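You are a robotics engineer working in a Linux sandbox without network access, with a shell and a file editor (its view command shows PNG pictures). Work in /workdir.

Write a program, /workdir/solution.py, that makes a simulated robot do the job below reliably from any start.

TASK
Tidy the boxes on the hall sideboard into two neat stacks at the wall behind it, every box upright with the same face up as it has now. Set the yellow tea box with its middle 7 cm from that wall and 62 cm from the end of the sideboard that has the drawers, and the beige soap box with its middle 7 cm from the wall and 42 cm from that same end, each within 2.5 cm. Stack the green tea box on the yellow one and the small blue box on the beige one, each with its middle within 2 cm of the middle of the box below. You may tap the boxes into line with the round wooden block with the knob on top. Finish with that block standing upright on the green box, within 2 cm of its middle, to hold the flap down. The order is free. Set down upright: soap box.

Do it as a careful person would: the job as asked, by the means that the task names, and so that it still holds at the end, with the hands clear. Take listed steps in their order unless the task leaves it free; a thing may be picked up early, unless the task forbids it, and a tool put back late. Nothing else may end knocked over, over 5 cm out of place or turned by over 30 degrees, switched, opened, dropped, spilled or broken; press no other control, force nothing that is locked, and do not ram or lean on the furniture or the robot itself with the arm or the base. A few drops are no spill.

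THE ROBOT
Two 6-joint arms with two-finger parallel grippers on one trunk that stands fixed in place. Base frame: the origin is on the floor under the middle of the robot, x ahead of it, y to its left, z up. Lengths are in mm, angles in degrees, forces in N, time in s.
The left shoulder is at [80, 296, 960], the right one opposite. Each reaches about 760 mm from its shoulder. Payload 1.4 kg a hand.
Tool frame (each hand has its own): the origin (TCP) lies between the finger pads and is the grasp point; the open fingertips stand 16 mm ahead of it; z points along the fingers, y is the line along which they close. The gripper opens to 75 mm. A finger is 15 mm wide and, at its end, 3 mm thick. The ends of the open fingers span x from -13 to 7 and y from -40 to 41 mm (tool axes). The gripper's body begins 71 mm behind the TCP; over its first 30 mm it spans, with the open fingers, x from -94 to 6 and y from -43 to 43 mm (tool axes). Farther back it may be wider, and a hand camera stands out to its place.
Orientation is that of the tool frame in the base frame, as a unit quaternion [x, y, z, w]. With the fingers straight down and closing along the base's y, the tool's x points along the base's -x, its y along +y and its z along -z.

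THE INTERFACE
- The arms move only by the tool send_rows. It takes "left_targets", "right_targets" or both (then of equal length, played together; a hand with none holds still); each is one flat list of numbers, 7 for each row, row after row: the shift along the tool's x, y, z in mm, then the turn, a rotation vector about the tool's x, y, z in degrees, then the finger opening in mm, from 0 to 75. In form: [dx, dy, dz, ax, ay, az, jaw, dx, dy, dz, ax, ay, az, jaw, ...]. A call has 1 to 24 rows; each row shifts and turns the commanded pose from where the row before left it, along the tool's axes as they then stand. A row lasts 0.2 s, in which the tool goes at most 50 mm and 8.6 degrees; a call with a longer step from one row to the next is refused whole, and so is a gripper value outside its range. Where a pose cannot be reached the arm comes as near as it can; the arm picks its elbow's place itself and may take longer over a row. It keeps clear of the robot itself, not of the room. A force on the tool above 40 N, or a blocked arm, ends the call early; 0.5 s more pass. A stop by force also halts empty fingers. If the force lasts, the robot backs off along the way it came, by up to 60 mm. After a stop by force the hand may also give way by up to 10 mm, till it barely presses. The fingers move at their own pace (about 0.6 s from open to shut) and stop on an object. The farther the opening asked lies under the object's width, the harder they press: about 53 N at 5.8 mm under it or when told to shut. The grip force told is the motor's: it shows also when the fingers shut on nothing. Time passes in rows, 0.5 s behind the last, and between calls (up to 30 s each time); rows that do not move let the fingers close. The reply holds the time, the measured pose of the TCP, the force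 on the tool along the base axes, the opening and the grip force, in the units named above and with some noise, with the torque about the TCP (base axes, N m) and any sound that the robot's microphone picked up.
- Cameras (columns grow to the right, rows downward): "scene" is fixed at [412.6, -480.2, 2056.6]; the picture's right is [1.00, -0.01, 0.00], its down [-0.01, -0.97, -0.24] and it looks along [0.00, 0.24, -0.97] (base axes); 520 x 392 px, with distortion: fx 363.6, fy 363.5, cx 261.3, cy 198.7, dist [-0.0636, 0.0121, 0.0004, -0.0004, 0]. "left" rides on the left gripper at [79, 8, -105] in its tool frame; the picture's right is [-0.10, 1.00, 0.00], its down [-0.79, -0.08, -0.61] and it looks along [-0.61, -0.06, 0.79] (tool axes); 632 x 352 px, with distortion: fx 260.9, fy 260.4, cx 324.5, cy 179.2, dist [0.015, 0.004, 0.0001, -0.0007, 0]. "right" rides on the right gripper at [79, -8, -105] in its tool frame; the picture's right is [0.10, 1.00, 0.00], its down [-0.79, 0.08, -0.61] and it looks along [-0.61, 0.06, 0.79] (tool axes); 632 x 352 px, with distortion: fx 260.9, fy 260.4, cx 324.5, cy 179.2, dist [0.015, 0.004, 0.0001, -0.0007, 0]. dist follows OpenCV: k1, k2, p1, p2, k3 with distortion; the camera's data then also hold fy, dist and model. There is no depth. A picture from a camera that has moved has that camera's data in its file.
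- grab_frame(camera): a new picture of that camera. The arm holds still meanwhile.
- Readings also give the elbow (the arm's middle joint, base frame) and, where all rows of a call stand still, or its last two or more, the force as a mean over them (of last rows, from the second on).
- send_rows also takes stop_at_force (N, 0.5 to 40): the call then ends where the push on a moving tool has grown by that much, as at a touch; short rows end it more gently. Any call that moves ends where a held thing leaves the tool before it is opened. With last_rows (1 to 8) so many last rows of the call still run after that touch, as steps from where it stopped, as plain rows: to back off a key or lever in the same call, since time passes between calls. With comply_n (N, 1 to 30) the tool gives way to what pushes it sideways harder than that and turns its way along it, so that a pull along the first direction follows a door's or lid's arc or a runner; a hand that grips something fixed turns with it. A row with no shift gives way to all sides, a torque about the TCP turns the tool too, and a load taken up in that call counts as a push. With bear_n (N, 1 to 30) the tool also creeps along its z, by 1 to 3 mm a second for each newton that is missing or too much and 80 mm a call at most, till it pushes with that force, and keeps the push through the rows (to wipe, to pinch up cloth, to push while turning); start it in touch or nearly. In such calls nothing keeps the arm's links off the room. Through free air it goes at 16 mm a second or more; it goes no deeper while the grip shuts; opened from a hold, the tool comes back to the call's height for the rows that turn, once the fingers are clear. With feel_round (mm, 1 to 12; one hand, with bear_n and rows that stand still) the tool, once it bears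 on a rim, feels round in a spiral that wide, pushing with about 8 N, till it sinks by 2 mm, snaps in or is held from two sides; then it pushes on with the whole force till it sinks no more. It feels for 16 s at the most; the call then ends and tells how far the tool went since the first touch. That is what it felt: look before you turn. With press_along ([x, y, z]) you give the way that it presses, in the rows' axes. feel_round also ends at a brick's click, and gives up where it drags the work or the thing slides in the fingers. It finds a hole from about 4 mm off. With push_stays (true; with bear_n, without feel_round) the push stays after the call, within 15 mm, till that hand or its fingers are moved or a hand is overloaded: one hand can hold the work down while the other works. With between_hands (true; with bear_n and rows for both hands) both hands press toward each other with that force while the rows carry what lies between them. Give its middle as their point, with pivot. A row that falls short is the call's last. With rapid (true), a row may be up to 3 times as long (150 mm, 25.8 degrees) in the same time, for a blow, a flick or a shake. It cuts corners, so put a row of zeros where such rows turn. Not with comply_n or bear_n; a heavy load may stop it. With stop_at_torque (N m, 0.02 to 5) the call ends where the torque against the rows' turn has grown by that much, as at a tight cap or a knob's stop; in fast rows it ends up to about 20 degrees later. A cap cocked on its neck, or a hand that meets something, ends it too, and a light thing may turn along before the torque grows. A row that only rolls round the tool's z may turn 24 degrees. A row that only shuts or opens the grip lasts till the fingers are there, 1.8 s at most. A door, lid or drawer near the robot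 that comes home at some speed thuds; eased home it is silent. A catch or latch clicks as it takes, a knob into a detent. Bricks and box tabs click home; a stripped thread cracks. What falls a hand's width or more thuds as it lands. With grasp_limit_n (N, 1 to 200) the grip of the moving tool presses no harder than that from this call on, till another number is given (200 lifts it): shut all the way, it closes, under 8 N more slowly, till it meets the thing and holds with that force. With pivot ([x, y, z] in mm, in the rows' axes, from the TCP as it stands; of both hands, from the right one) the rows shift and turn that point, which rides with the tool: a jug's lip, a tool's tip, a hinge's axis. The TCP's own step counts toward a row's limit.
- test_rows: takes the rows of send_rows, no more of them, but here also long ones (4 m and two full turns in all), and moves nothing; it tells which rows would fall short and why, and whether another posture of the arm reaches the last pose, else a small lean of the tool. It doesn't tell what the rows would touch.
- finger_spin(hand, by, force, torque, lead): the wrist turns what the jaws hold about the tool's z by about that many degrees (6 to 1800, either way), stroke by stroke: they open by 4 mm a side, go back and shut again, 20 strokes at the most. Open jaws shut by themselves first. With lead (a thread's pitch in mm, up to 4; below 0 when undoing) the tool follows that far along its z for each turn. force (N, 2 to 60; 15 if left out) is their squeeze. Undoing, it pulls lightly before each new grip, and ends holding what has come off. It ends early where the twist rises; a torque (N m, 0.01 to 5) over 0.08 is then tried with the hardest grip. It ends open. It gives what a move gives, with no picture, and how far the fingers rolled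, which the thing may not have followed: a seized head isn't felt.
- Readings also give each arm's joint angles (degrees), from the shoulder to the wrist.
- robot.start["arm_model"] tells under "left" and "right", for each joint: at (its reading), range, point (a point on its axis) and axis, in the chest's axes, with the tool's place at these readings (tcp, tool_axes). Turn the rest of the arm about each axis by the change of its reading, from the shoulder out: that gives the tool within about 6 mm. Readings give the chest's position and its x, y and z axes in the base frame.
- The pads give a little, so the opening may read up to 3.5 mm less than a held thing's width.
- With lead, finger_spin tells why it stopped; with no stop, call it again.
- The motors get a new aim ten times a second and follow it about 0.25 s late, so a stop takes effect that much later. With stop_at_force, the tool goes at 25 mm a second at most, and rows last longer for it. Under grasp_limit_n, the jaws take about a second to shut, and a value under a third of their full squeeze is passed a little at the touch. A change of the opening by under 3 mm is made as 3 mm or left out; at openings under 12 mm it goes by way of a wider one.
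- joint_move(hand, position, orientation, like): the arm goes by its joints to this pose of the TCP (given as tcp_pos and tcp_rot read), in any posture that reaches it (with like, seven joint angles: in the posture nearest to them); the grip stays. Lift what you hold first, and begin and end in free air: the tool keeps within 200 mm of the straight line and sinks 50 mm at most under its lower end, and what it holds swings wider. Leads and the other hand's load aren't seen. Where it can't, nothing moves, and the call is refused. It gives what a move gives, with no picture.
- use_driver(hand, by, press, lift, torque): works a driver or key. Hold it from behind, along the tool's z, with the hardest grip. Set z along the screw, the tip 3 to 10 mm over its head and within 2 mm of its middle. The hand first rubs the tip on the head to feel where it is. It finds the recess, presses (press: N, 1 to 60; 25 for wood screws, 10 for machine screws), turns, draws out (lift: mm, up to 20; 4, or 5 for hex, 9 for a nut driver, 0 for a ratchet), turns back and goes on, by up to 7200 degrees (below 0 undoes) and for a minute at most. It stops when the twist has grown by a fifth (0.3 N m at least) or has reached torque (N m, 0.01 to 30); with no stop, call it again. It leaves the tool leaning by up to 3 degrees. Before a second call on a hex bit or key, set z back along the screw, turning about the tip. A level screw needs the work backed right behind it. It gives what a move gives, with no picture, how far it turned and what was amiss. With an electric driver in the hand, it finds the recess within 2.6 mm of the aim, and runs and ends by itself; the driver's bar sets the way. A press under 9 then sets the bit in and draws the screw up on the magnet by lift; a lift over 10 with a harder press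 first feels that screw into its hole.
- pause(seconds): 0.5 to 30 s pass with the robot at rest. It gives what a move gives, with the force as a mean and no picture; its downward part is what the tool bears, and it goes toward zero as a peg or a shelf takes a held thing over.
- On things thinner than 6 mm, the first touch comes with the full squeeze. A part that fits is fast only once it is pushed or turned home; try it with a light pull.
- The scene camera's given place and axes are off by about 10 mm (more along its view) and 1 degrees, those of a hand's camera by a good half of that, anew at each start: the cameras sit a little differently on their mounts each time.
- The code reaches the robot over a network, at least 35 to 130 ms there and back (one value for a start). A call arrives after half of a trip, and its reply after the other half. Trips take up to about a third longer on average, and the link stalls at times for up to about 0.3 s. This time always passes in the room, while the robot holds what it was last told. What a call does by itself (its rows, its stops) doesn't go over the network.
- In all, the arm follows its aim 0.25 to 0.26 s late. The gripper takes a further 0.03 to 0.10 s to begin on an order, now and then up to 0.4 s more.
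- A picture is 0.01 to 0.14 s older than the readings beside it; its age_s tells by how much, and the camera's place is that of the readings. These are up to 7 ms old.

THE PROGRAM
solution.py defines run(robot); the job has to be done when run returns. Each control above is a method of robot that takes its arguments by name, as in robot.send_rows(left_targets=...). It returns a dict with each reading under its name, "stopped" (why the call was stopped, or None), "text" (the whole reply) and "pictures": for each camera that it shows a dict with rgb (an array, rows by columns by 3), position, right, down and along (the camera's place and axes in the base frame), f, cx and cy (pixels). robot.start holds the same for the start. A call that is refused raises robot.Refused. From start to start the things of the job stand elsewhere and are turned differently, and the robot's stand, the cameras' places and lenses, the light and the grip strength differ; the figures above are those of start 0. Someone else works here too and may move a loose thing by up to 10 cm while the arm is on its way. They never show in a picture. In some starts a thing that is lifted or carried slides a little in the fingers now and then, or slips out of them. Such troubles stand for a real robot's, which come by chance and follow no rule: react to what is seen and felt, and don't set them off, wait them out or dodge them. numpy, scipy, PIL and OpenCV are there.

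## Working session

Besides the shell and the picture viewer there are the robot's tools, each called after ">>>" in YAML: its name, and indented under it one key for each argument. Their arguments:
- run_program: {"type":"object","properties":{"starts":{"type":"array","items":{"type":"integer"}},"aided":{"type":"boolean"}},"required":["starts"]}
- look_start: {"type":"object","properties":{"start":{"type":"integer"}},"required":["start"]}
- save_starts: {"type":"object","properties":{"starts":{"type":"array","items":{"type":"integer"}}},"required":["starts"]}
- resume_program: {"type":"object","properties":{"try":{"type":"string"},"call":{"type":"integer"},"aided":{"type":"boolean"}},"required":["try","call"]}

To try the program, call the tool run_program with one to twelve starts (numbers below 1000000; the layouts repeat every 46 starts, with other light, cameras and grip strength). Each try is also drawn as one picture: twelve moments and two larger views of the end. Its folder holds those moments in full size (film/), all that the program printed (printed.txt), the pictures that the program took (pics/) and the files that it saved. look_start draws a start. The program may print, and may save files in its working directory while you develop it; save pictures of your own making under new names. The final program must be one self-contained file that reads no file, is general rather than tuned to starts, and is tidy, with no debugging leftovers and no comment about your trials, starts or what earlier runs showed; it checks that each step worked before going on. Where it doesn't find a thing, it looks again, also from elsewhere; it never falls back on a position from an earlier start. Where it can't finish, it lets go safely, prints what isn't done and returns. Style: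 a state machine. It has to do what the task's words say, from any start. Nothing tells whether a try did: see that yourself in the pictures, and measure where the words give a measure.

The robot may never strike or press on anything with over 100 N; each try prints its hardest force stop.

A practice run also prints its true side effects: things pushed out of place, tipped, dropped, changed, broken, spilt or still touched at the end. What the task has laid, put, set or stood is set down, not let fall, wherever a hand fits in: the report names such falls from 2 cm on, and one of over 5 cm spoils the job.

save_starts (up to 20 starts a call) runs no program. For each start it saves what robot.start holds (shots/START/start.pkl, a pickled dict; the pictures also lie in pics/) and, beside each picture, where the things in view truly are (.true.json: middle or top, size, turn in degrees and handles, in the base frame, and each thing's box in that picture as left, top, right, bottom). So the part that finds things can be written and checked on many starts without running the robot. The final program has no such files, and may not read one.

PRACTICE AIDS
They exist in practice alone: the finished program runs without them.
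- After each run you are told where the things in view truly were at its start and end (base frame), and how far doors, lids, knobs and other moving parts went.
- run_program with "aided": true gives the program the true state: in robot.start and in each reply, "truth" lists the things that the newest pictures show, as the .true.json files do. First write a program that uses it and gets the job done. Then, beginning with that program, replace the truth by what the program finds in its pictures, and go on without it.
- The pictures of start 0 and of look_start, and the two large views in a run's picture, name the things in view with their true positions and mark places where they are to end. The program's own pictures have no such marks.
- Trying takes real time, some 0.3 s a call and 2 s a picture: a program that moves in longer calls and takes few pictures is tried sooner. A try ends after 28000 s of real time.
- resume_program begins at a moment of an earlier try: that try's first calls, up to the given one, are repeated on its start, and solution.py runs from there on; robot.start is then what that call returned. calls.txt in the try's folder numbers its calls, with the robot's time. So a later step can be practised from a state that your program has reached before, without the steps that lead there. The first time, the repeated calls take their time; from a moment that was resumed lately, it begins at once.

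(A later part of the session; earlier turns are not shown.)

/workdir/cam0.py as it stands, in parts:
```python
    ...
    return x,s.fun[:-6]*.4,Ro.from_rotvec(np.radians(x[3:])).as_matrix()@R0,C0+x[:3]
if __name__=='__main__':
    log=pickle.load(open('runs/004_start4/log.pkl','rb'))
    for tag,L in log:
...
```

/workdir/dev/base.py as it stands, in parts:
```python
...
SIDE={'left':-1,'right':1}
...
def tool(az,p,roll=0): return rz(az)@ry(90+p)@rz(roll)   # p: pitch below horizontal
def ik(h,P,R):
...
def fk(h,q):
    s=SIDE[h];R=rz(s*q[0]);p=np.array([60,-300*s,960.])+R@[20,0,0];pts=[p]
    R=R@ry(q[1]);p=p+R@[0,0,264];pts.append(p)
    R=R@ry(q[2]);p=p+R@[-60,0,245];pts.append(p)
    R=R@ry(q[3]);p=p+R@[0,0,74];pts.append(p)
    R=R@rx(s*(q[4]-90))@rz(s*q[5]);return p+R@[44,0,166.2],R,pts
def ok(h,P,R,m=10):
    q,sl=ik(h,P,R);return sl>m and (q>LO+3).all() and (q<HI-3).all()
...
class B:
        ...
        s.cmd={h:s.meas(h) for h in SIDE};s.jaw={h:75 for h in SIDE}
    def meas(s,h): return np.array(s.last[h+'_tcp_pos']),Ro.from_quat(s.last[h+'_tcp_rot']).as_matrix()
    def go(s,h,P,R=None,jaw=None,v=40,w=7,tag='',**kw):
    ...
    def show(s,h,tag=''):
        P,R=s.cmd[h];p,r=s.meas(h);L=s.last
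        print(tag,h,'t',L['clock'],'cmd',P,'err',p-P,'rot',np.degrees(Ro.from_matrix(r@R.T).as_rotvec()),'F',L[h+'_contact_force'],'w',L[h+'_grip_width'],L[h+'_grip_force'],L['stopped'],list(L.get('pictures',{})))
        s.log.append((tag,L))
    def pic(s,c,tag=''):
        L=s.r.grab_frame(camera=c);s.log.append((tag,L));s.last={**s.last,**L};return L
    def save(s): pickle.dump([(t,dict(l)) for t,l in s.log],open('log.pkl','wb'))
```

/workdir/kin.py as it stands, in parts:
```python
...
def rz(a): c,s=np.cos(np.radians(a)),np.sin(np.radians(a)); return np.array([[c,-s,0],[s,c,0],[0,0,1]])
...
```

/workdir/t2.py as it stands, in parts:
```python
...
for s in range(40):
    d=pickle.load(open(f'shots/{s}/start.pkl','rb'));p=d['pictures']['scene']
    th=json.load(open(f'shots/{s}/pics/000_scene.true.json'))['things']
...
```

View /workdir/pics/a.png

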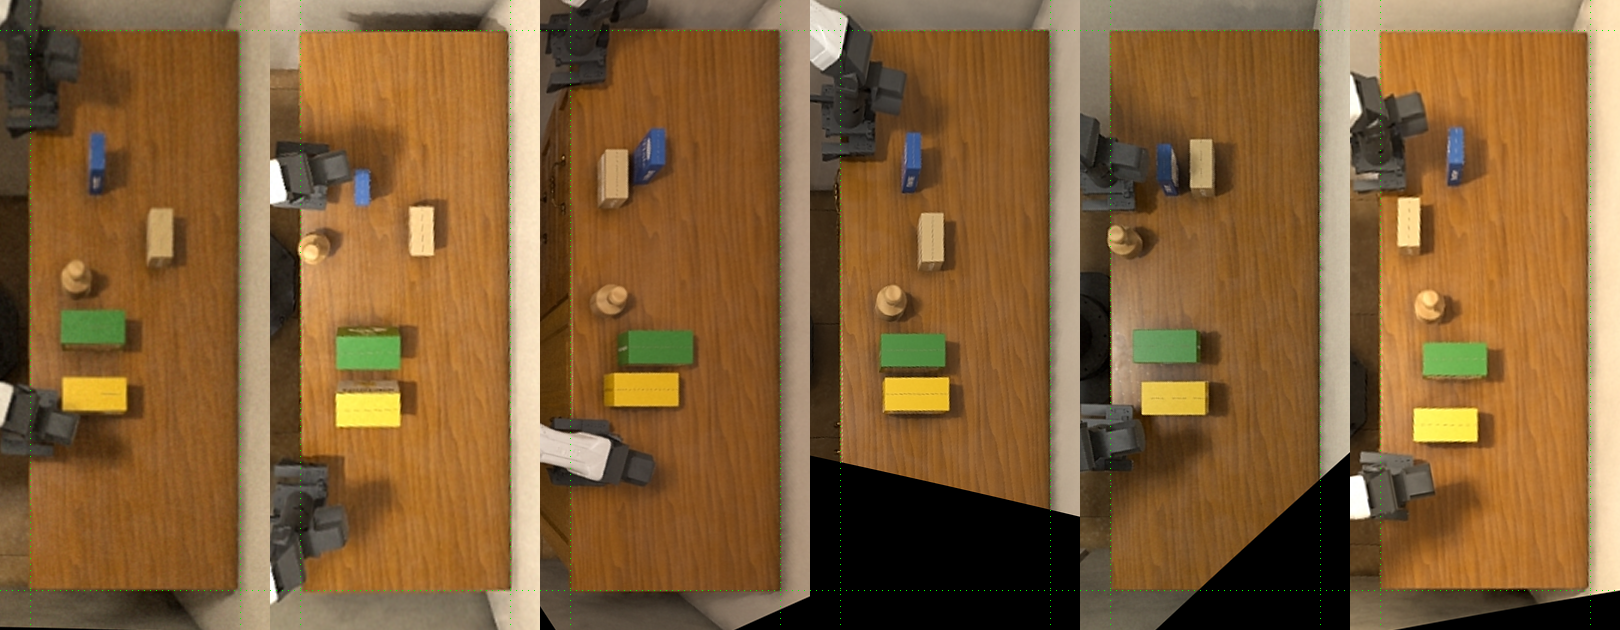

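```bash
cd /workdir; cat > dev/v0.py <<'E'
import itertools
import cv2
import numpy as np
from scipy.spatial import ConvexHull
from scipy.spatial.transform import Rotation

def turn(rotvec): return Rotation.from_rotvec(np.radians(rotvec)).as_matrix()
def rotvec(m): return np.degrees(Rotation.from_matrix(m).as_rotvec())
def frame(place=(0,0,0),axes=np.eye(3)):
    T=np.eye(4);T[:3,:3]=axes;T[:3,3]=place;return T
def apply(T,p): return p@T[:3,:3].T+T[:3,3]
inv=np.linalg.inv

class Solid:
    def __init__(self,points):
        points=np.asarray(points,float);hull=ConvexHull(points)
        eq=hull.equations
        self.planes=np.unique(eq.round(6),axis=0)
        edges=[(np.delete(s,k),i,j) for i,(s,nb) in enumerate(zip(hull.simplices,hull.neighbors)) for k,j in enumerate(nb) if i<j and eq[i,:3]@eq[j,:3]<0.9999]
        self.ends=points[[e[0] for e in edges]]
        self.sides=eq[[e[1:] for e in edges]]
        self.sharp=(self.sides[:,0,:3]*self.sides[:,1,:3]).sum(1)<0.5
    def visible_edges(self,eye):
        facing=self.sides[...,:3]@eye+self.sides[...,3]
        front=facing>0
        outline=front[:,0]!=front[:,1]
        crease=self.sharp&(facing.min(1)>0.08*np.linalg.norm(eye-self.ends.mean(1),axis=1))
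        return self.ends[outline|crease]
    def hides(self,eye,points,grow):
        a=self.planes[:,:3]@eye+self.planes[:,3]-grow
        b=points@self.planes[:,:3].T+self.planes[:,3]-grow
        t=a/np.where(abs(a-b)<1e-9,1e-9,a-b)
        enter=np.where(a>b,t,0).max(1);leave=np.where(a<=b,np.where(a>0,-1,np.where(b>0,t,1)),1).min(1)
        return enter<leave-1e-6
def cuboid(lo,hi): return Solid(list(itertools.product(*zip(lo,hi))))
def lathe(profile,n=24):
    a=np.arange(n)*2*np.pi/n
    return Solid([(r*np.cos(t),r*np.sin(t),z) for r,z in profile for t in a])

class View:
    def __init__(self,pic):
        self.pic=pic
        u,_,v=np.linalg.svd(np.array([pic['right'],pic['down'],pic['along']],float).T)
        self.pose=frame(pic['position'],u@v)
        rgb=cv2.GaussianBlur(np.asarray(pic['rgb'],np.float32),(0,0),0.7)
        r,g,b=np.log(rgb+12).transpose(2,0,1)
        self.colour=np.dstack([r-g,b-g,(r+g+b)/3])
        self.h,self.w=r.shape
        r,g,b=(rgb/255).transpose(2,0,1);m=cv2.GaussianBlur((r+g+b)/3,(0,0),4)[...,None]+.15
        w=np.dstack([2*(r-g),1.5*(b-g),(r+g+b)/3])
        self.gx=cv2.Sobel(w,-1,1,0,scale=1/8)/m;self.gy=cv2.Sobel(w,-1,0,1,scale=1/8)/m
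    def pixels(self,c):
        p=self.pic;k1,k2,p1,p2,k3=p['dist']
        z=np.maximum(c[...,2],1);x=np.clip(c[...,0]/z,-2,2);y=np.clip(c[...,1]/z,-2,2);r=x*x+y*y;g=1+r*(k1+r*(k2+r*k3))
        return np.stack([p['f']*(x*g+2*p1*x*y+p2*(r+2*x*x))+p['cx'],p['fy']*(y*g+p1*(r+2*y*y)+2*p2*x*y)+p['cy']],-1)
    def project(self,X,pose=None):
        pose=self.pose if pose is None else pose
        return self.pixels((X-pose[:3,3])@pose[:3,:3])
    def inside(self,u,m=2): return (u[...,0]>m)&(u[...,0]<self.w-1-m)&(u[...,1]>m)&(u[...,1]<self.h-1-m)
    def sample(self,img,u):
        u=u.astype(np.float32).reshape(-1,u.shape[-2],2)
        return cv2.remap(img,u,None,cv2.INTER_LINEAR,borderMode=cv2.BORDER_REPLICATE)
    def strength(self,u,n):
        gx,gy=self.sample(self.gx,u),self.sample(self.gy,u)
        nx,ny=n[:,0,None,None],n[:,1,None,None]
        return np.maximum(np.linalg.norm(gx*nx+gy*ny,axis=2)-np.linalg.norm(gy*nx-gx*ny,axis=2),0)
E
cat > t3.py <<'E'
import sys,pickle,json
sys.path.insert(0,'dev')
from v0 import *
from kin import *
from PIL import Image
np.set_printoptions(precision=1,suppress=True,linewidth=170)
PUSH=[lathe([(29,0),(29,45)]),lathe([(11,45),(11,85)]),lathe([(11,80),(17,85),(19,91),(17,97),(9,101)])]
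def bodies(truth):
    B=[]
    for t in truth:
        n=t['name'][:4]
        if n in('camo','mint','laun','dye '):
            s=np.array(t['size']);B.append(([cuboid([-s[0]/2,-s[1]/2,0],[s[0]/2,s[1]/2,s[2]])],frame([*t['centre'][:2],t['foot_top_z'][0]],rz(t['yaw']))))
        if n=='grat' and USEP: B.append((PUSH,frame([*t['centre'][:2],t['foot_top_z'][0]])))
    dr=[t for t in truth if 'drawer' in t['name']][0]['centre'];wall,end=dr[0]+285,dr[1]+260
    B.append(([cuboid([-420,-1120,-.1],[-2,0,0])],frame([wall,end,890])))
    return B
USEP=False
def samples(v,pose,B,step=6):
    P=[];D=[]
    for S,T in B:
        eye=apply(inv(T),pose[:3,3])
        for s in S:
            for a,b in apply(T,s.visible_edges(eye)):
                L=np.linalg.norm(b-a);d=max(np.linalg.norm((a+b)/2-pose[:3,3]),100);n=max(1,int(L/d*v.pic['f']/step))
                P.append(a+(b-a)*((np.arange(n)+.5)/n)[:,None]);D.append(np.tile((b-a)/L,(n,1)))
    P=np.vstack(P);D=np.vstack(D);u=v.project(P,pose);k=v.inside(u)&((P-pose[:3,3])@pose[:3,2]>30)
    for S,T in B:
        for s in S: k&=~s.hides(apply(inv(T),pose[:3,3]),apply(inv(T),P),-.5)
    P,D,u=P[k],D[k],u[k];t=v.project(P+D,pose)-u;t/=np.linalg.norm(t,axis=1)[:,None]
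    return P,np.c_[-t[:,1],t[:,0]]
def moved(p0,x,piv): 
    R=turn(x[3:]);return frame(piv+x[:3]+R@(p0[:3,3]-piv),R@p0[:3,:3])
def fit(v,B,piv,x0=np.zeros(6),sig=np.array([8,8,8,3,3,3.]),nstart=25):
    best=None;rng=np.random.default_rng(0)
    for k in range(nstart):
        x=x0+(rng.normal(size=6)*sig*.7 if k else 0)
        for r in (24,16,10,6,4,3,2):
            pose=moved(v.pose,x,piv);P,n=samples(v,pose,B,8 if r>3 else 5);u=v.project(P,pose)
            if len(P)<5: sc=0;break
            o=np.arange(-r-1,r+2);S=v.strength(u[:,None]+n[:,None]*o[None,:,None],n)
            pk=(S[:,1:-1]>=S[:,:-2])&(S[:,1:-1]>S[:,2:]);q=np.minimum(S[:,1:-1],.08)*pk*np.exp(-.5*(o[1:-1]/r)**2);i=q.argmax(1)+1;j=np.arange(len(P))
            a,b,c=S[j,i-1],S[j,i],S[j,i+1];d=o[i]+np.clip(.5*(a-c)/np.minimum(a-2*b+c,-1e-9),-.5,.5);w0=np.clip((b-.012)/.03,0,1)*(q.max(1)>0)
            J=np.stack([((v.project(P,moved(v.pose,x+e*.1,piv))-u)*n).sum(1)*10 for e in np.eye(6)],1);dx=np.zeros(6)
            for it in range(6):
                w=w0/(1+((d-J@dx)/(r/4))**2)**2/(r/2)**2/3
                dx=np.linalg.solve(J.T@(w[:,None]*J)+np.diag(1/sig**2),J.T@(w*d)-x/sig**2)
            x=x+dx;sc=(w0*(abs(d-J@dx)<1)).sum()/(len(P)+20)
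        if best is None or sc>best[0]: best=(sc,x,len(P))
    return best
def draw(v,pose,B):
    im=cv2.resize(v.pic['rgb'],None,fx=1,fy=1);P,n=samples(v,pose,B,4)
    for u in v.project(P,pose): im[int(round(u[1])),int(round(u[0]))]=(255,0,255)
    return im
def analyse(path,show=False):
    log=pickle.load(open(path,'rb'));B=bodies(log[0][1]['truth']);ims=[];last=None;out=[];prev={}
    for tag,L in log[1:]:
        if 'clock' in L: last=L
        for c,p in L.get('pictures',{}).items():
            if c=='scene': continue
            v=View(p);piv=np.array(last[c+'_tcp_pos']);Rt=Rotation.from_quat(last[c+'_tcp_rot']).as_matrix()
            sc,x,n=fit(v,B,piv,nstart=12)
            q=np.array(last[c+'_joint angles'])[[0,1,3,4,5,6]]
            print(c[0],piv,q,f'sc {sc:.2f} n{n:4d}',x,'tool',Rt.T@x[:3],Rt.T@x[3:]);ims.append(draw(v,moved(v.pose,x,piv),B));out.append((c,piv,Rt,q,sc,n,x,tag))
    pickle.dump(out,open(path.replace('log.pkl','fit.pkl'),'wb'))
    while len(ims)%3: ims.append(ims[0]*0)
    Image.fromarray(np.vstack([np.hstack(ims[i:i+3]) for i in range(0,min(len(ims),12),3)])).save('pics/a.png')
if __name__=='__main__':
    for a in sys.argv[1:]: analyse(a+'/log.pkl')
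E
time python3 t3.py runs/004_start4
```

```text
l [ 395.3  150.9 1119. ] [ 16.1   6.5  69.9  72.8  63.8 -36. ] sc 0.89 n 302 [-7.3  5.6  6.7 -0.5 -0.3 -0.9] tool [  2.3  -3.4 -10.6] [ 0.6 -0.6  0.7]
r [ 417.4 -122.7 1087.3] [ 33.    3.6  83.8  53.3 112.3  24.7] sc 0.86 n 173 [ 8.2  6.3  8.6  2.2 -1.9 -0.7] tool [-11.9   6.2  -0.4] [-1.1 -2.   2.1]
l [ 395.4  150.8 1119.1] [ 16.1   6.5  69.8  72.7  63.8 -36. ] sc 0.87 n 304 [-7.5  5.5  6.5 -0.5 -0.3 -0.8] tool [  2.5  -3.7 -10.5] [ 0.5 -0.6  0.7]
r [ 418.9 -168.9 1028.6] [21.  16.7 74.1 70.  97.5 20.2] sc 0.79 n 370 [10.6  6.6 -0.4  1.5 -2.3 -0.9] tool [-9.7  6.7  4. ] [-1.1 -2.3  1.4]
r [ 420.8 -169.1 1025.6] [ 23.3   4.1  93.7  49.8 102.9  19.7] sc 0.89 n 340 [11.2  5.3  5.5  1.8 -2.1 -0.9] tool [-12.3   5.4   1.9] [-1.  -2.1  1.8]
r [ 381.5 -168.1  997.8] [ 29.1 -11.  118.5  31.6 109.9  21.5] sc 0.83 n 359 [ 9.2  5.9  8.5  2.1 -2.  -0.7] tool [-12.5   5.9   0.4] [-1. -2.  2.]
r [ 398.5 -120.6 1024. ] [ 38.1  -7.6 114.7  25.5 120.1  24.2] sc 0.82 n 306 [ 6.4  5.9 11.5  2.5 -1.8 -0.4] tool [-13.2   5.8  -1.5] [-1.1 -1.8  2.3]
r [ 400.6 -249.5 1026.8] [  5.5 -10.1 109.5  41.2  81.  -10.9] sc 0.83 n 406 [ 7.5  6.3  8.4  0.8 -2.8 -1. ] tool [-12.4   3.4  -0.5] [ 0.8 -2.9  0.7]
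r [ 330.1 -120.4 1064.4] [ 38.3  -1.3  88.1  68.3 107.6  34.2] sc 0.71 n 369 [ 7.   8.7  2.5  2.3 -1.8 -0.8] tool [-7.3  8.7  1.5] [-1.6 -1.8  1.8]
r [ 329.7 -121.1 1065.8] [33.  13.6 68.3 87.6 96.9 32.6] sc 0.68 n 538 [ 8.4  9.8 -4.9  1.7 -2.1 -1. ] tool [-7.1  9.9  6.6] [-1.5 -2.1  1.4]
r [ 640.1  -62.8 1019.7] [ 27.7  40.4  61.9  16.4 114.4  13.2] sc 0.00 n  30 [0. 0. 0. 0. 0. 0.] tool [0. 0. 0.] [0. 0. 0.]
real	0m4.275s
user	0m4.242s
sys	0m0.156s
```

View /workdir/pics/a.png

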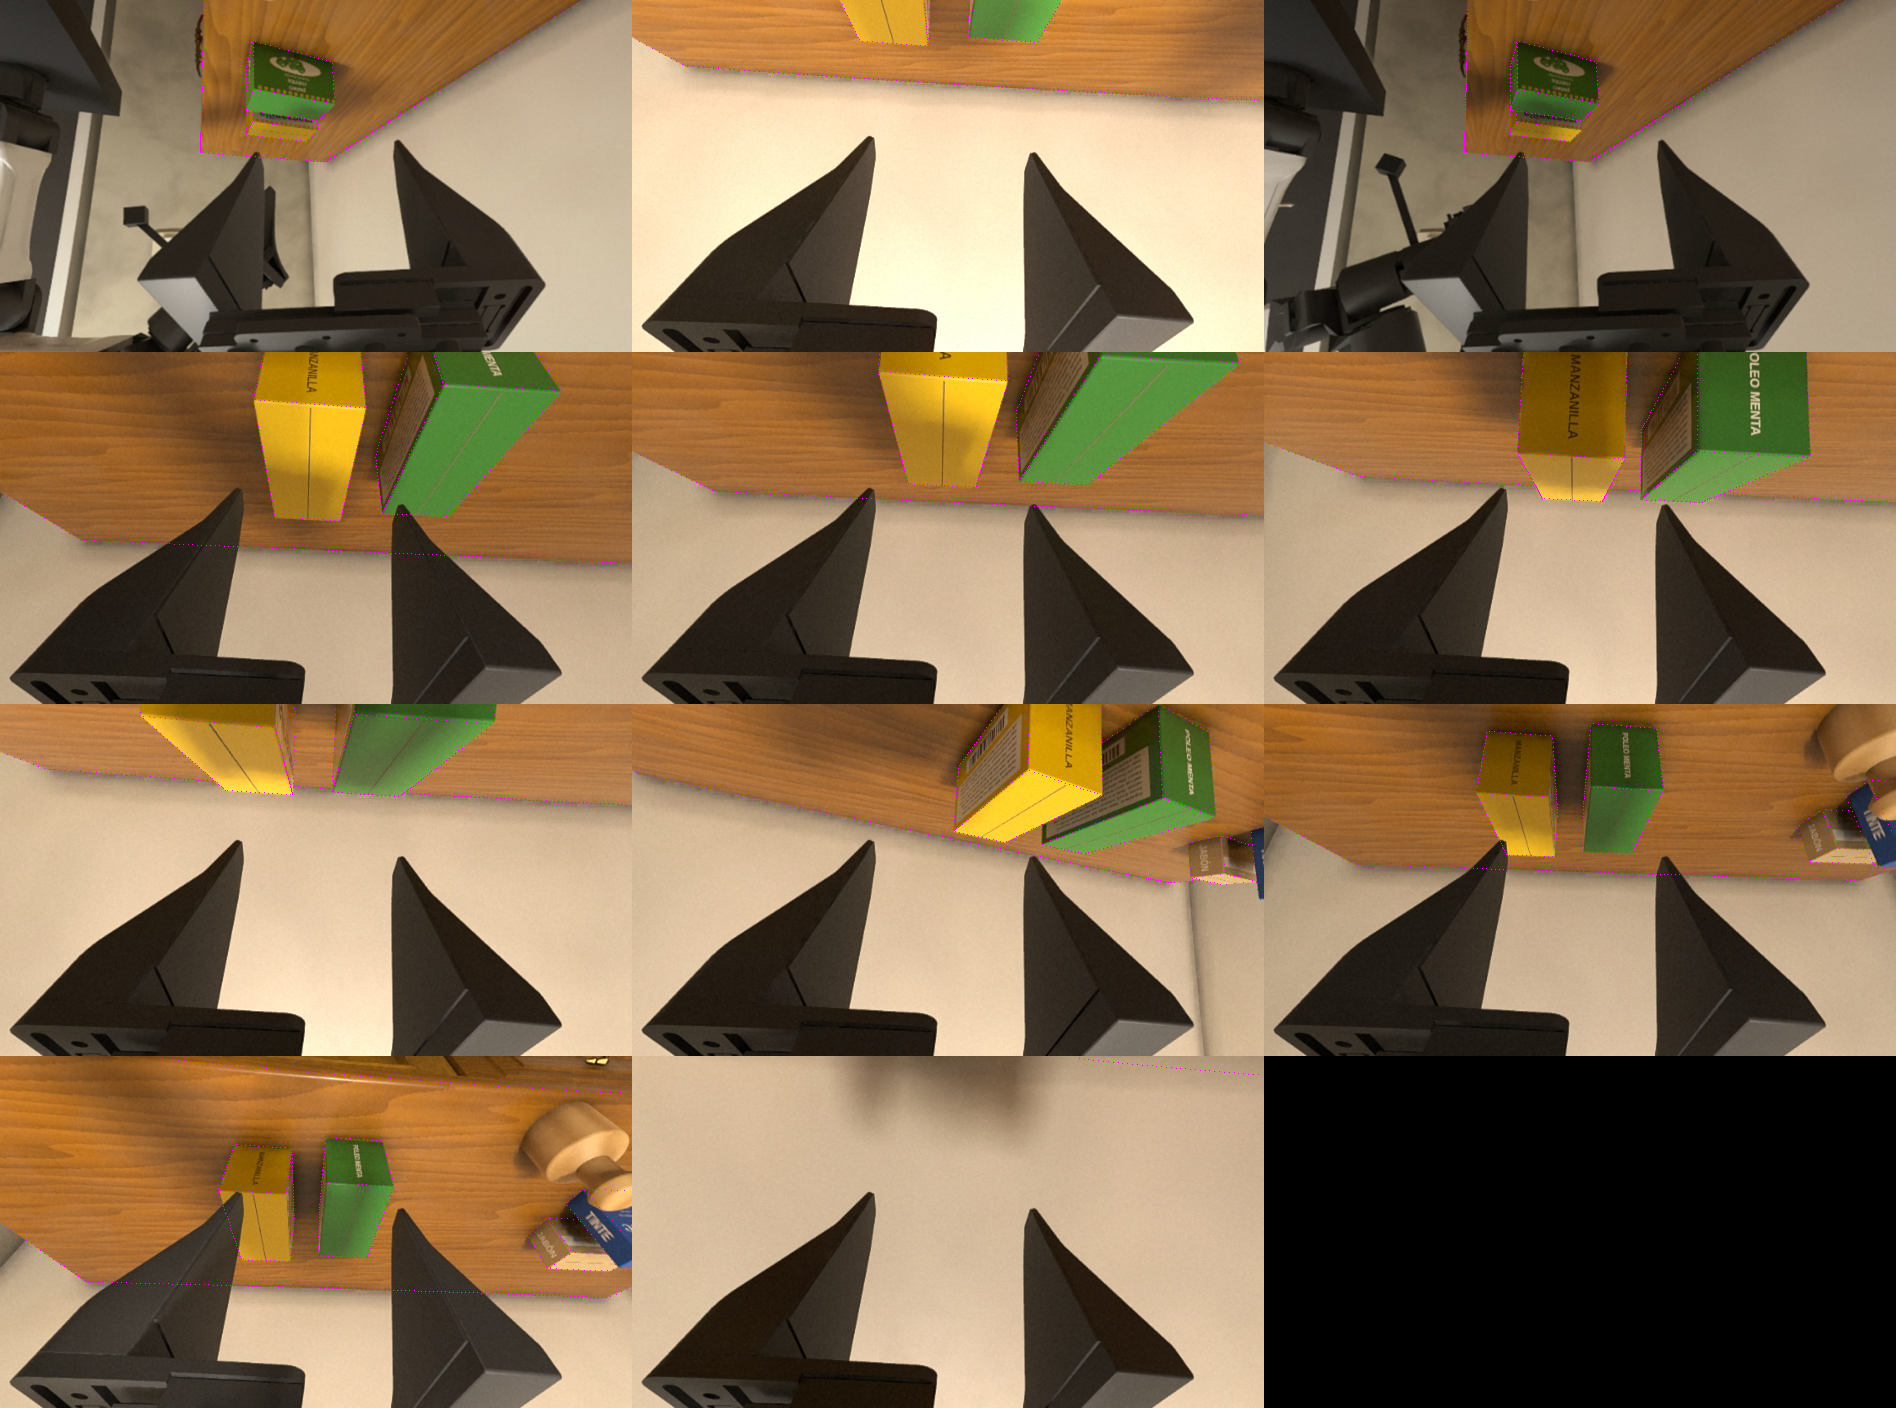

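```bash
cd /workdir; cat >> dev/base.py <<'E'
def goj(s,h,P,R,tag='',jaw=None):
    P0,R0=s.cmd[h];q0,_=ik(h,P0,R0);q1,_=ik(h,np.array(P,float),R)
    if jaw is not None: s.jaw[h]=jaw
    n=1
    while True:
        ps=[(P0,R0)]+[fk(h,q0+(q1-q0)*i/n)[:2] for i in range(1,n+1)]
        rows=[[*(a[1].T@(b[0]-a[0])),*np.degrees(Ro.from_matrix(a[1].T@b[1]).as_rotvec()),s.jaw[h]] for a,b in zip(ps,ps[1:])]
        A=np.array(rows)
        if np.linalg.norm(A[:,:3],axis=1).max()<40 and np.linalg.norm(A[:,3:6],axis=1).max()<7.5: break
        n+=1
    for i in range(0,n,24): s.last=s.r.send_rows(**{h+'_targets':[float(x) for r in rows[i:i+24] for x in r]})
    s.cmd[h]=ps[-1];s.show(h,tag)
    if 'reach' in s.last['text'] or 'clear' in s.last['text']: print([l for l in s.last['text'].split('\n') if 'reach' in l or 'clear' in l])
B.goj=goj
E
cat dev/base.py > solution.py; cat >> solution.py <<'E'
def run(robot):
    b=B(robot);rng=np.random.default_rng(1)
    T={t['name'][:4]:np.array(t['centre']) for t in robot.start['truth'] if t['name'][:4] in('camo','mint','laun','dye ','grat')}
    home={h:(np.array([330,-330*SIDE[h],1130.]),tool(0,45)) for h in SIDE}
    for h in SIDE:
        P,R=b.cmd[h];b.go(h,[P[0],P[1],max(P[2],1000)]);b.goj(h,*home[h])
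        b.pic(h,'fingers')
        for j in (50,30,0): b.go(h,b.cmd[h][0],jaw=j);b.go(h,b.cmd[h][0]);b.pic(h,f'fingers{j}')
        b.go(h,b.cmd[h][0],jaw=75)
    b.pic('scene')
    for h in SIDE:
        k=0
        while k<14:
            t=T[rng.choice(['camo','mint','grat'] if h=='right' else ['laun','dye ','grat'])]
            az=rng.uniform(-80,80);p=rng.uniform(45,85);R=tool(az,p)
            d=rng.uniform(-30,120);P=np.array([t[0]-d*np.cos(np.radians(az)),t[1]-d*np.sin(np.radians(az)),rng.uniform(1045,1090)])
            if not ok(h,P,R,20) or P[1]*-SIDE[h]<-120 or P[1]>T['dye '][1]+60 or P[0]<280: continue
            q0,_=ik(h,*b.cmd[h]);q1,_=ik(h,P,R)
            if min(min(f[0][2]-20,(f[0]+f[1]@[79,0,-105])[2]-20) for f in (fk(h,q0+(q1-q0)*a) for a in np.linspace(0,1,12)))<1015: continue
            b.goj(h,P,R);b.pic(h);k+=1
        b.go(h,b.cmd[h][0]+[0,0,0]);b.goj(h,*home[h])
    b.pic('scene')
    b.save()
E
```

```text
(no output)
```

>>> run_program:
  starts: [6,8,11]
  aided: true

```text
start 6: the program ran to its end; ended at 85 s after 88 calls; force stops 0; side effects: none; picture: runs/005_start6/film.png
truly, at the start (base frame, mm): camomile box middle [484.0, -178.0, 926.0], turned -180.0 degrees; hall sideboard top [530.0, 0.0, 890.0], turned -180.0 degrees; mint tea box middle [452.0, -69.0, 926.0], turned -180.0 degrees; laundry soap bar middle [530.0, 181.0, 920.0], turned -90.0 degrees; dye box middle [468.0, 267.0, 940.0], turned -90.0 degrees; grater pusher middle [544.0, 80.0, 941.0], turned 148.0 degrees; hall bulb drawer middle [465.0, 300.0, 731.0], slid to 0.0 (shut 0.0, open 210.0); moth paper box middle [423.0, -259.0, 560.0], turned -92.0 degrees; moth paper box middle [482.0, -254.0, 560.0], turned -91.0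 degrees; hall linen drawer middle [465.0, 300.0, 498.0], slid to 0.0 (shut 0.0, open 210.0); hall cupboard left door middle [356.0, -102.0, 482.0], turned to 0.0 degrees (shut 0.0, open 105.0); hall cupboard right door middle [356.0, -402.0, 482.0], turned to 0.0 degrees (shut 0.0, open 105.0)
truly, at the end (base frame, mm): camomile box middle [484.0, -178.0, 926.0], turned -180.0 degrees; hall sideboard top [530.0, 0.0, 890.0], turned -180.0 degrees; mint tea box middle [452.0, -69.0, 926.0], turned -180.0 degrees; laundry soap bar middle [530.0, 181.0, 920.0], turned -90.0 degrees; dye box middle [468.0, 267.0, 940.0], turned -90.0 degrees; grater pusher middle [592.0, 107.0, 941.0], turned 149.0 degrees; hall light switch middle [250.0, -719.0, 1150.0], turned to 8.0 degrees (shut -8.0, open 8.0)
truly, parts that move: hall bulb drawer slides from 0 (shut) to 210 (open) mm: 0 at the start, 0 to 0 on the way, 0 at the end; hall linen drawer slides from 0 (shut) to 210 (open) mm: 0 at the start, 0 to 0 on the way, 0 at the end; hall cupboard left door turns from 0 (shut) to 105 (open) degrees: 0 at the start, 0 to 0 on the way, 0 at the end; hall cupboard right door turns from 0 (shut) to 105 (open) degrees: 0 at the start, 0 to 0 on the way, 0 at the end; hall light switch turns from -8 (shut) to 8 (open) degrees: 8 at the start, 8 to 8 on the way, 8 at the end
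31.5  298.7 1066.6] err [-0.7 -1.4  1.7] rot [-0.4 -0.   0.2] F [0.0, -1.5, -0.8] w 74.9 0.1 None []
 left t 46.3 cmd [ 443.8  171.1 1057.5] err [ 0.1  0.3 -2.6] rot [-0.   1.1 -0.2] F [3.6, -1.8, 0.9] w 74.9 0.1 None []
 left t 47.6 cmd [ 479.5  268.4 1088.5] err [0.1 0.2 1.9] rot [-0.1 -0.5  0.1] F [-7.8, 0.4, -5.9] w 74.9 0.0 None []
 left t 48.5 cmd [ 479.5  268.4 1088.5] err [0.1 0.7 2.1] rot [ 0.1 -0.6  0.2] F [-5.1, 0.0, -2.8] w 74.9 0.2 None []
 left t 50.3 cmd [ 330.  330. 1130.] err [ 1.5 -0.4 -1.1] rot [0.1 0.4 0. ] F [2.7, -1.0, 3.5] w 74.9 0.0 None []
 right t 52.5 cmd [ 417.2 -267.6 1081.6] err [-0.1 -2.9  0.6] rot [-0.3 -0.3 -0.6] F [-0.8, -0.4, -0.4] w 74.9 0.1 None []
 right t 56.0 cmd [ 452.2 -151.3 1073.8] err [-0.4 -1.5  0.8] rot [ 0.4 -0.1  0.1] F [-5.8, -6.0, -6.2] w 74.9 0.1 None []
 right t 58.0 cmd [ 471.1 -176.8 1087.6] err [ 0.5  1.2 -3.9] rot [-0.3  0.4 -0.2] F [-1.3, 1.6, -1.3] w 74.9 0.1 None []
 right t 61.4 cmd [ 468.8 -238.2 1046.7] err [0.2 0.1 1.2] rot [-0.4 -0.4 -0.2] F [-6.8, 2.2, -3.8] w 74.9 0.1 None []
 right t 62.6 cmd [ 450.7 -254.6 1059.1] err [ 1.6  1.8 -1.2] rot [0.  0.1 0.4] F [-1.2, 1.8, -0.8] w 74.9 0.1 None []
 right t 66.1 cmd [ 383.2 -136.8 1045.1] err [ 2.8  0.7 -2.7] rot [0.4 0.3 0.3] F [0.5, -2.3, -0.1] w 74.9 0.2 None []
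 right t 67.6 cmd [ 473.5 -169.9 1080.1] err [-3.6  0.8 -0.8] rot [0.2 0.6 0.5] F [-6.6, -3.8, -6.3] w 74.9 0.1 None []
 right t 71.4 cmd [ 457.9 -225.5 1080. ] err [ 1.3  0.8 -4. ] rot [-0.6  0.6 -0.3] F [8.5, 0.2, 4.8] w 74.9 0.0 None []
 right t 72.3 cmd [ 439.3 -254.7 1075.4] err [ 0.2 -1.7 -3.7] rot [-0.7  0.6 -0.4] F [6.7, -1.0, 4.3] w 74.9 0.1 None []
 right t 75.8 cmd [ 413.  -137.1 1061.2] err [-0.1 -0.7  1.1] rot [ 0.4 -0.1  0.5] F [-2.8, -3.3, -2.2] w 74.9 0.0 None []
 right t 78.3 cmd [ 363.6 -122.1 1078. ] err [ 0.8  0.7 -3.1] rot [-0.7  0.7 -0.3] F [-0.4, -0.7, -1.0] w 74.9 0.1 None []
 right t 80.4 cmd [ 444.6 -167.6 1084.2] err [-2.7  2.4  0.7] rot [ 0.1 -0.3  0.6] F [-6.7, -3.0, -6.7] w 74.9 0.0 None []
 right t 81.4 cmd [ 449.4 -170.6 1071.9] err [-1.6  1.2  1.7] rot [-0.2 -0.3 -0.1] F [4.3, 3.8, 5.0] w 74.9 0.0 None []
 right t 82.5 cmd [ 411.  -177.8 1059.8] err [ 2.6 -0.7  0.9] rot [-0.2  0.1 -0.7] F [5.4, 2.5, 3.9] w 74.9 0.1 None []
 right t 83.5 cmd [ 411.  -177.8 1059.8] err [ 2.5 -0.7  0.8] rot [-0.2  0.2 -0.6] F [3.5, 1.1, 2.5] w 74.9 0.1 None []
 right t 85.3 cmd [ 330. -330. 1130.] err [2.  2.7 0.8] rot [-0.   0.2 -0.3] F [2.0, 1.6, 1.2] w 74.9 0.2 None []

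start 8: the program ran to its end; ended at 93 s after 88 calls; force stops 0; side effects: none; picture: runs/005_start8/film.png
truly, at the start (base frame, mm): camomile box middle [470.0, -208.0, 926.0], turned -180.0 degrees; hall sideboard top [530.0, 0.0, 890.0], turned -180.0 degrees; mint tea box middle [488.0, -84.0, 926.0], turned -180.0 degrees; laundry soap bar middle [567.0, 215.0, 920.0], turned -90.0 degrees; dye box middle [488.0, 249.0, 940.0], turned -90.0 degrees; grater pusher middle [439.0, 10.0, 941.0], turned 46.0 degrees; hall bulb drawer middle [465.0, 300.0, 731.0], slid to 0.0 (shut 0.0, open 210.0); moth paper box middle [423.0, -259.0, 560.0], turned -92.0 degrees; moth paper box middle [482.0, -254.0, 560.0], turned -91.0 degrees; hall linen drawer middle [465.0, 300.0, 498.0], slid to 0.0 (shut 0.0, open 210.0); hall cupboard left door middle [356.0, -102.0, 482.0], turned to 0.0 degrees (shut 0.0, open 105.0); hall cupboard right door middle [356.0, -402.0, 482.0], turned to 0.0 degrees (shut 0.0, open 105.0)
truly, at the end (base frame, mm): camomile box middle [470.0, -208.0, 926.0], turned -180.0 degrees; hall sideboard top [530.0, 0.0, 890.0], turned -180.0 degrees; mint tea box middle [488.0, -84.0, 926.0], turned -180.0 degrees; laundry soap bar middle [567.0, 215.0, 920.0], turned -90.0 degrees; dye box middle [488.0, 249.0, 940.0], turned -90.0 degrees; grater pusher middle [439.0, 10.0, 941.0], turned 46.0 degrees
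truly, parts that move: hall bulb drawer slides from 0 (shut) to 210 (open) mm: 0 at the start, 0 to 0 on the way, 0 at the end; hall linen drawer slides from 0 (shut) to 210 (open) mm: 0 at the start, 0 to 0 on the way, 0 at the end; hall cupboard left door turns from 0 (shut) to 105 (open) degrees: 0 at the start, 0 to 0 on the way, 0 at the end; hall cupboard right door turns from 0 (shut) to 105 (open) degrees: 0 at the start, 0 to 0 on the way, 0 at the end; hall light switch turns from -8 (shut) to 8 (open) degrees: 8 at the start, 8 to 8 on the way, 8 at the end
0.8 1069.8] err [1.9 2.5 1.5] rot [ 0.  -0.2  0.6] F [-7.8, 4.9, -5.3] w 74.8 0.1 None []
 left t 50.8 cmd [ 357.6   94.8 1045.1] err [ 1.4 -2.5 -0. ] rot [-0.1  0.4 -0.3] F [5.4, -2.8, 4.3] w 74.8 0.1 None []
 left t 52.8 cmd [ 451.5  280.7 1066.6] err [-1.4  0.4  3.1] rot [ 0.3 -0.4  0.2] F [-6.1, -0.5, -5.4] w 74.8 0.1 None []
 left t 53.8 cmd [ 451.5  280.7 1066.6] err [-1.4  0.8  3.1] rot [ 0.2 -0.3  0.4] F [-5.6, -0.3, -3.9] w 74.8 0.0 None []
 left t 55.8 cmd [ 330.  330. 1130.] err [-0.4 -1.1 -0.3] rot [-0.2  0.4 -0.8] F [3.5, -1.0, 5.2] w 74.8 0.0 None []
 right t 57.3 cmd [ 383.8 -217.9 1057.5] err [-0.4 -3.2  3.7] rot [ 0.1 -0.1  0.3] F [-2.0, -2.3, -2.6] w 75.0 0.2 None []
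 right t 59.4 cmd [ 406.5   -6.1 1064.8] err [-0.3 -0.7  1.5] rot [0.5 0.1 0.3] F [-6.5, -7.1, -6.0] w 75.0 0.0 None []
 right t 61.9 cmd [ 403.2 -297.6 1081.6] err [ 3.6  0.1 -1.8] rot [-0.4  0.1 -0. ] F [6.1, -1.7, 4.1] w 75.0 0.2 None []
 right t 64.3 cmd [ 429.5  -30.5 1062.4] err [-2.7 -1.4  2.3] rot [0.1 0.3 0. ] F [-8.7, -5.1, -6.3] w 75.0 0.1 None []
 right t 68.5 cmd [ 438.2 -181.3 1073.8] err [ 1.7  3.9 -2.6] rot [0.1 0.3 0.5] F [3.5, 3.3, 3.0] w 75.0 0.1 None []
 right t 70.5 cmd [ 457.1 -206.8 1087.6] err [ 0.7  1.4 -4. ] rot [-0.6  0.6 -0.1] F [4.5, 2.7, 3.7] w 75.0 0.1 None []
 right t 72.4 cmd [ 427.6    8.9 1063.9] err [-0.4 -1.6  4.3] rot [ 0.3 -0.1  0.4] F [-5.6, -6.9, -5.9] w 75.0 0.1 None []
 right t 73.6 cmd [ 363.2   -5.8 1070. ] err [ 2.4 -0.1 -0.2] rot [-0.2  0.4 -0.2] F [5.3, 5.4, 5.9] w 75.0 0.0 None []
 right t 76.6 cmd [ 436.7 -284.6 1059.1] err [-0.2  0.8  0.3] rot [-0.3 -0.2 -0.5] F [-6.5, 2.4, -4.7] w 75.0 0.1 None []
 right t 80.3 cmd [ 369.2 -166.8 1045.1] err [ 1.2 -0.4 -2.2] rot [-0.   0.6  0.2] F [6.3, 1.9, 4.0] w 75.0 0.0 None []
 right t 81.9 cmd [ 459.5 -199.9 1080.1] err [-2.   1.9 -0. ] rot [-0.1  0.4  0.7] F [-6.8, -3.5, -5.7] w 75.0 0.2 None []
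 right t 85.8 cmd [ 443.9 -255.5 1080. ] err [ 2.   1.1 -4.5] rot [-0.2  0.4 -0.2] F [6.6, -0.4, 3.9] w 75.0 0.0 None []
 right t 86.8 cmd [ 425.3 -284.7 1075.4] err [ 1.6  0.5 -1.3] rot [-0.2  0.7 -0.5] F [5.9, -0.9, 4.3] w 75.0 0.1 None []
 right t 90.4 cmd [ 399.  -167.1 1061.2] err [ 1.2 -0.1 -2.1] rot [0.  0.7 0.3] F [0.1, -1.1, -0.3] w 75.0 0.1 None []
 right t 91.4 cmd [ 399.  -167.1 1061.2] err [ 1.3 -0.  -2. ] rot [-0.   0.7  0. ] F [2.0, 0.0, 1.3] w 75.0 0.1 None []
 right t 93.2 cmd [ 330. -330. 1130.] err [-0.3  1.3 -0.5] rot [ 0.   0.3 -0.4] F [-0.6, 2.4, -1.2] w 75.0 0.0 None []

start 11: the program ran to its end; ended at 80 s after 88 calls; force stops 0; side effects: none; picture: runs/005_start11/film.png
truly, at the start (base frame, mm): camomile box middle [480.0, -201.0, 926.0], turned -180.0 degrees; hall sideboard top [530.0, 0.0, 890.0], turned -180.0 degrees; mint tea box middle [477.0, -90.0, 926.0], turned -180.0 degrees; laundry soap bar middle [584.0, 179.0, 920.0], turned -90.0 degrees; dye box middle [475.0, 264.0, 940.0], turned -90.0 degrees; grater pusher middle [548.0, 15.0, 941.0], turned 117.0 degrees; hall bulb drawer middle [465.0, 300.0, 731.0], slid to 0.0 (shut 0.0, open 210.0); moth paper box middle [423.0, -259.0, 560.0], turned -92.0 degrees; moth paper box middle [482.0, -254.0, 560.0], turned -91.0 degrees; hall linen drawer middle [465.0, 300.0, 498.0], slid to 0.0 (shut 0.0, open 210.0); hall cupboard left door middle [356.0, -102.0, 482.0], turned to 0.0 degrees (shut 0.0, open 105.0); hall cupboard right door middle [356.0, -402.0, 482.0], turned to 0.0 degrees (shut 0.0, open 105.0)
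truly, at the end (base frame, mm): camomile box middle [480.0, -201.0, 926.0], turned -180.0 degrees; hall sideboard top [530.0, 0.0, 890.0], turned -180.0 degrees; mint tea box middle [477.0, -90.0, 926.0], turned -180.0 degrees; laundry soap bar middle [584.0, 179.0, 920.0], turned -90.0 degrees; dye box middle [475.0, 264.0, 940.0], turned -90.0 degrees; grater pusher middle [548.0, 15.0, 941.0], turned 117.0 degrees; hall light switch middle [250.0, -719.0, 1150.0], turned to 8.0 degrees (shut -8.0, open 8.0)
truly, parts that move: hall bulb drawer slides from 0 (shut) to 210 (open) mm: 0 at the start, 0 to 0 on the way, 0 at the end; hall linen drawer slides from 0 (shut) to 210 (open) mm: 0 at the start, 0 to 0 on the way, 0 at the end; hall cupboard left door turns from 0 (shut) to 105 (open) degrees: 0 at the start, 0 to 0 on the way, 0 at the end; hall cupboard right door turns from 0 (shut) to 105 (open) degrees: 0 at the start, 0 to 0 on the way, 0 at the end; hall light switch turns from -8 (shut) to 8 (open) degrees: 8 at the start, 8 to 8 on the way, 8 at the end
486.5  265.4 1088.5] err [-0.4 -0.7 -2. ] rot [-0.2 -0.5  0.5] F [-2.4, -0.8, -2.7] w 74.9 0.0 None []
 left t 43.9 cmd [ 467.2  268.6 1062.6] err [ 1.2 -1.1 -3.3] rot [0.3 0.6 0.5] F [9.1, -0.7, 5.6] w 74.9 0.2 None []
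 left t 45.3 cmd [ 455.7  285.7 1051.2] err [ 1.3 -0.  -3.4] rot [-0.1  0.7  0.5] F [6.6, 0.6, 3.6] w 74.9 0.1 None []
 left t 46.1 cmd [ 455.7  285.7 1051.2] err [ 1.2  0.1 -3.6] rot [-0.1  0.7  0.5] F [4.5, 0.9, 2.7] w 74.9 0.1 None []
 left t 48.1 cmd [ 330.  330. 1130.] err [ 5.3 -0.3  3.4] rot [ 0.1 -0.7 -0.7] F [2.9, -1.6, 2.5] w 74.9 0.1 None []
 right t 50.7 cmd [ 446.7 -277.6 1059.1] err [-0.9 -3.1  0.2] rot [-0.3  0.2 -0.9] F [-4.8, 1.7, -3.7] w 74.9 0.0 None []
 right t 54.1 cmd [ 379.2 -159.8 1045.1] err [ 2.6  0.  -2. ] rot [0.2 0.7 0.2] F [-1.5, -2.9, -1.7] w 74.9 0.0 None []
 right t 55.5 cmd [ 469.5 -192.9 1080.1] err [-1.3 -1.  -1.2] rot [0.4 0.9 0.6] F [-5.6, -2.6, -4.4] w 74.9 0.0 None []
 right t 59.4 cmd [ 453.9 -248.5 1080. ] err [ 2.6 -0.4 -4. ] rot [-0.3  0.4 -0.4] F [4.1, 0.3, 2.7] w 74.9 0.1 None []
 right t 60.2 cmd [ 435.3 -277.7 1075.4] err [ 2.7 -0.7 -2.7] rot [-0.6  0.6 -0.3] F [7.5, -1.3, 5.3] w 74.9 0.1 None []
 right t 63.6 cmd [ 409.  -160.1 1061.2] err [ 2.   0.5 -1.5] rot [0.4 0.5 0.4] F [3.2, 0.5, 3.2] w 74.9 0.0 None []
 right t 66.0 cmd [ 388.6 -143.1 1078. ] err [ 1.1 -0.6 -4. ] rot [-0.3  0.4 -0.3] F [4.3, 4.8, 2.2] w 74.9 0.0 None []
 right t 68.2 cmd [ 440.6 -190.6 1084.2] err [0.1 1.5 1.2] rot [ 0.2 -0.3  0.5] F [-8.1, -2.2, -7.0] w 74.9 0.0 None []
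 right t 69.0 cmd [ 445.4 -193.6 1071.9] err [-0.7  1.1  4.7] rot [ 0.  -0.6 -0.1] F [-2.7, 0.2, -1.0] w 74.9 0.0 None []
 right t 70.0 cmd [ 407.  -200.8 1059.8] err [ 3.  -0.6  0.8] rot [-0.2  0.2 -0.7] F [6.2, 2.9, 5.5] w 74.9 0.1 None []
 right t 71.8 cmd [ 461.8 -101.3 1087.5] err [-2.5 -4.4 -1.9] rot [-0.2  0.4 -0.8] F [-6.0, -2.3, -4.8] w 74.9 0.0 None []
 right t 73.7 cmd [ 441.8  -89.7 1084.2] err [ 0.5 -0.3  1.4] rot [ 0.3 -0.2  0.4] F [-6.6, -6.8, -7.6] w 74.9 0.0 None []
 right t 75.2 cmd [ 444.7 -211.1 1071.1] err [ 3.8 -0.3 -2.2] rot [-0.4  0.1 -0.4] F [-0.1, 1.0, -0.9] w 74.9 0.0 None []
 right t 77.0 cmd [ 451.5 -235.3 1049.4] err [ 1.9  0.3 -1.9] rot [-0.4  0.8 -0.5] F [9.2, 2.1, 5.2] w 74.9 0.0 None []
 right t 77.8 cmd [ 451.5 -235.3 1049.4] err [ 1.8  0.1 -2.2] rot [-0.4  0.6 -0.2] F [4.2, 0.3, 1.8] w 74.9 0.1 None []
 right t 80.0 cmd [ 330. -330. 1130.] err [1.8 0.1 0.8] rot [-0.2 -0.   0.7] F [0.9, -0.9, 0.0] w 74.9 0.2 None []
```

```bash
cd /workdir; for s in 6 8 11; do python3 t3.py runs/005_start$s > /dev/null; done; cat > t4.py <<'E'
import sys,pickle
sys.path.insert(0,'dev')
from v0 import *
from kin import *
from scipy.optimize import least_squares
np.set_printoptions(precision=1,suppress=True,linewidth=170)
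for s in (6,8,11):
  out=pickle.load(open(f'runs/005_start{s}/fit.pkl','rb'))
  for h in SIDE:
    D=[o for o in out if o[0]==h and o[4]>.55 and o[5]>150 and 'fingers' not in o[7]]
    def res(z,mode):
        r=[]
        for c,piv,Rt,q,sc,n,x,tag in D:
            qq,_=ik(h,piv,Rt)
            P0,R0,_=fk(h,qq);P,R,_=fk(h,qq+(z[:6] if mode&1 else 0))
            Pm=P+R@z[6:9];Rm=R@turn(z[9:12])
            r.append(np.r_[Pm-P0-x[:3],(rotvec(Rm@R0.T)-x[3:])*4])
        return np.r_[np.ravel(r),z[:6]/2,z[6:9]/8,z[9:12]/2]
    X=np.array([o[6] for o in D]);print(s,h,len(D),'mean',X.mean(0),'sd',X.std(0))
    for mode in (0,1):
        f=least_squares(res,np.zeros(12),args=(mode,),loss='soft_l1');r=f.fun[:-12].reshape(-1,6)/[1,1,1,4,4,4]
        print('   ',mode,f.x,'rms',np.sqrt((r**2).mean(0)),'max',abs(r).max(0))
E
python3 t4.py
```

```text
6 left 11 mean [-6.9  1.5 -5.8 -2.6  3.2 -0.1] sd [1.1 3.5 3.  0.7 0.3 0.5]
    0 [ 0.   0.   0.   0.   0.   0.   9.3  0.4  0.6  1.8  2.9 -1. ] rms [1.6 2.4 2.4 1.9 1.1 0.3] max [3.3 4.7 4.1 4.1 1.9 0.5]
    1 [-1.6  1.2 -0.4  1.7 -3.3 -0.   2.7 -2.1 -4.5  0.4  0.1  0.1] rms [0.7 1.4 1.5 0.1 0.1 0.1] max [1.3 3.1 2.5 0.2 0.1 0.3]
6 right 12 mean [-6.8  1.7  6.3 -1.4 -4.   2.7] sd [3.6 8.2 2.2 0.4 1.3 0.2]
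    0 [  0.    0.    0.    0.    0.    0.    4.2   3.4 -10.4   0.6  -3.   -3.7] rms [3.7 4.6 1.7 2.4 1.3 0.2] max [6.4 8.5 5.2 3.3 1.9 0.5]
    1 [ 0.8 -1.7  0.9 -2.3  0.8 -1.3 11.8  3.9 -5.3  0.6 -0.4 -1.7] rms [3.2 4.6 2.1 0.1 0.3 0.2] max [ 7.9 14.8  6.7  0.2  0.8  0.4]
8 left 0 mean nan sd nan/workdir/t4.py:19: RuntimeWarning: Mean of empty slice.
  X=np.array([o[6] for o in D]);print(s,h,len(D),'mean',X.mean(0),'sd',X.std(0))
numpy/_core/_methods.py:144: RuntimeWarning: invalid value encountered in scalar divide
  ret = ret.dtype.type(ret / rcount)
numpy/_core/_methods.py:222: RuntimeWarning: Degrees of freedom <= 0 for slice
  ret = _var(a, axis=axis, dtype=dtype, out=out, ddof=ddof,
numpy/_core/_methods.py:180: RuntimeWarning: invalid value encountered in divide
  arrmean = um.true_divide(arrmean, div, out=arrmean,
numpy/_core/_methods.py:214: RuntimeWarning: invalid value encountered in scalar divide
  ret = ret.dtype.type(ret / rcount)
/workdir/t4.py:22: RuntimeWarning: Mean of empty slice.
  print('   ',mode,f.x,'rms',np.sqrt((r**2).mean(0)),'max',abs(r).max(0))
numpy/_core/_methods.py:136: RuntimeWarning: invalid value encountered in divide
  ret = um.true_divide(
Traceback (most recent call last):
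  File "/workdir/t4.py", line 22, in <module>
    print('   ',mode,f.x,'rms',np.sqrt((r**2).mean(0)),'max',abs(r).max(0))
                                                             ~~~~~~~~~~^^^
ValueError: zero-size array to reduction operation maximum which has no identity
```

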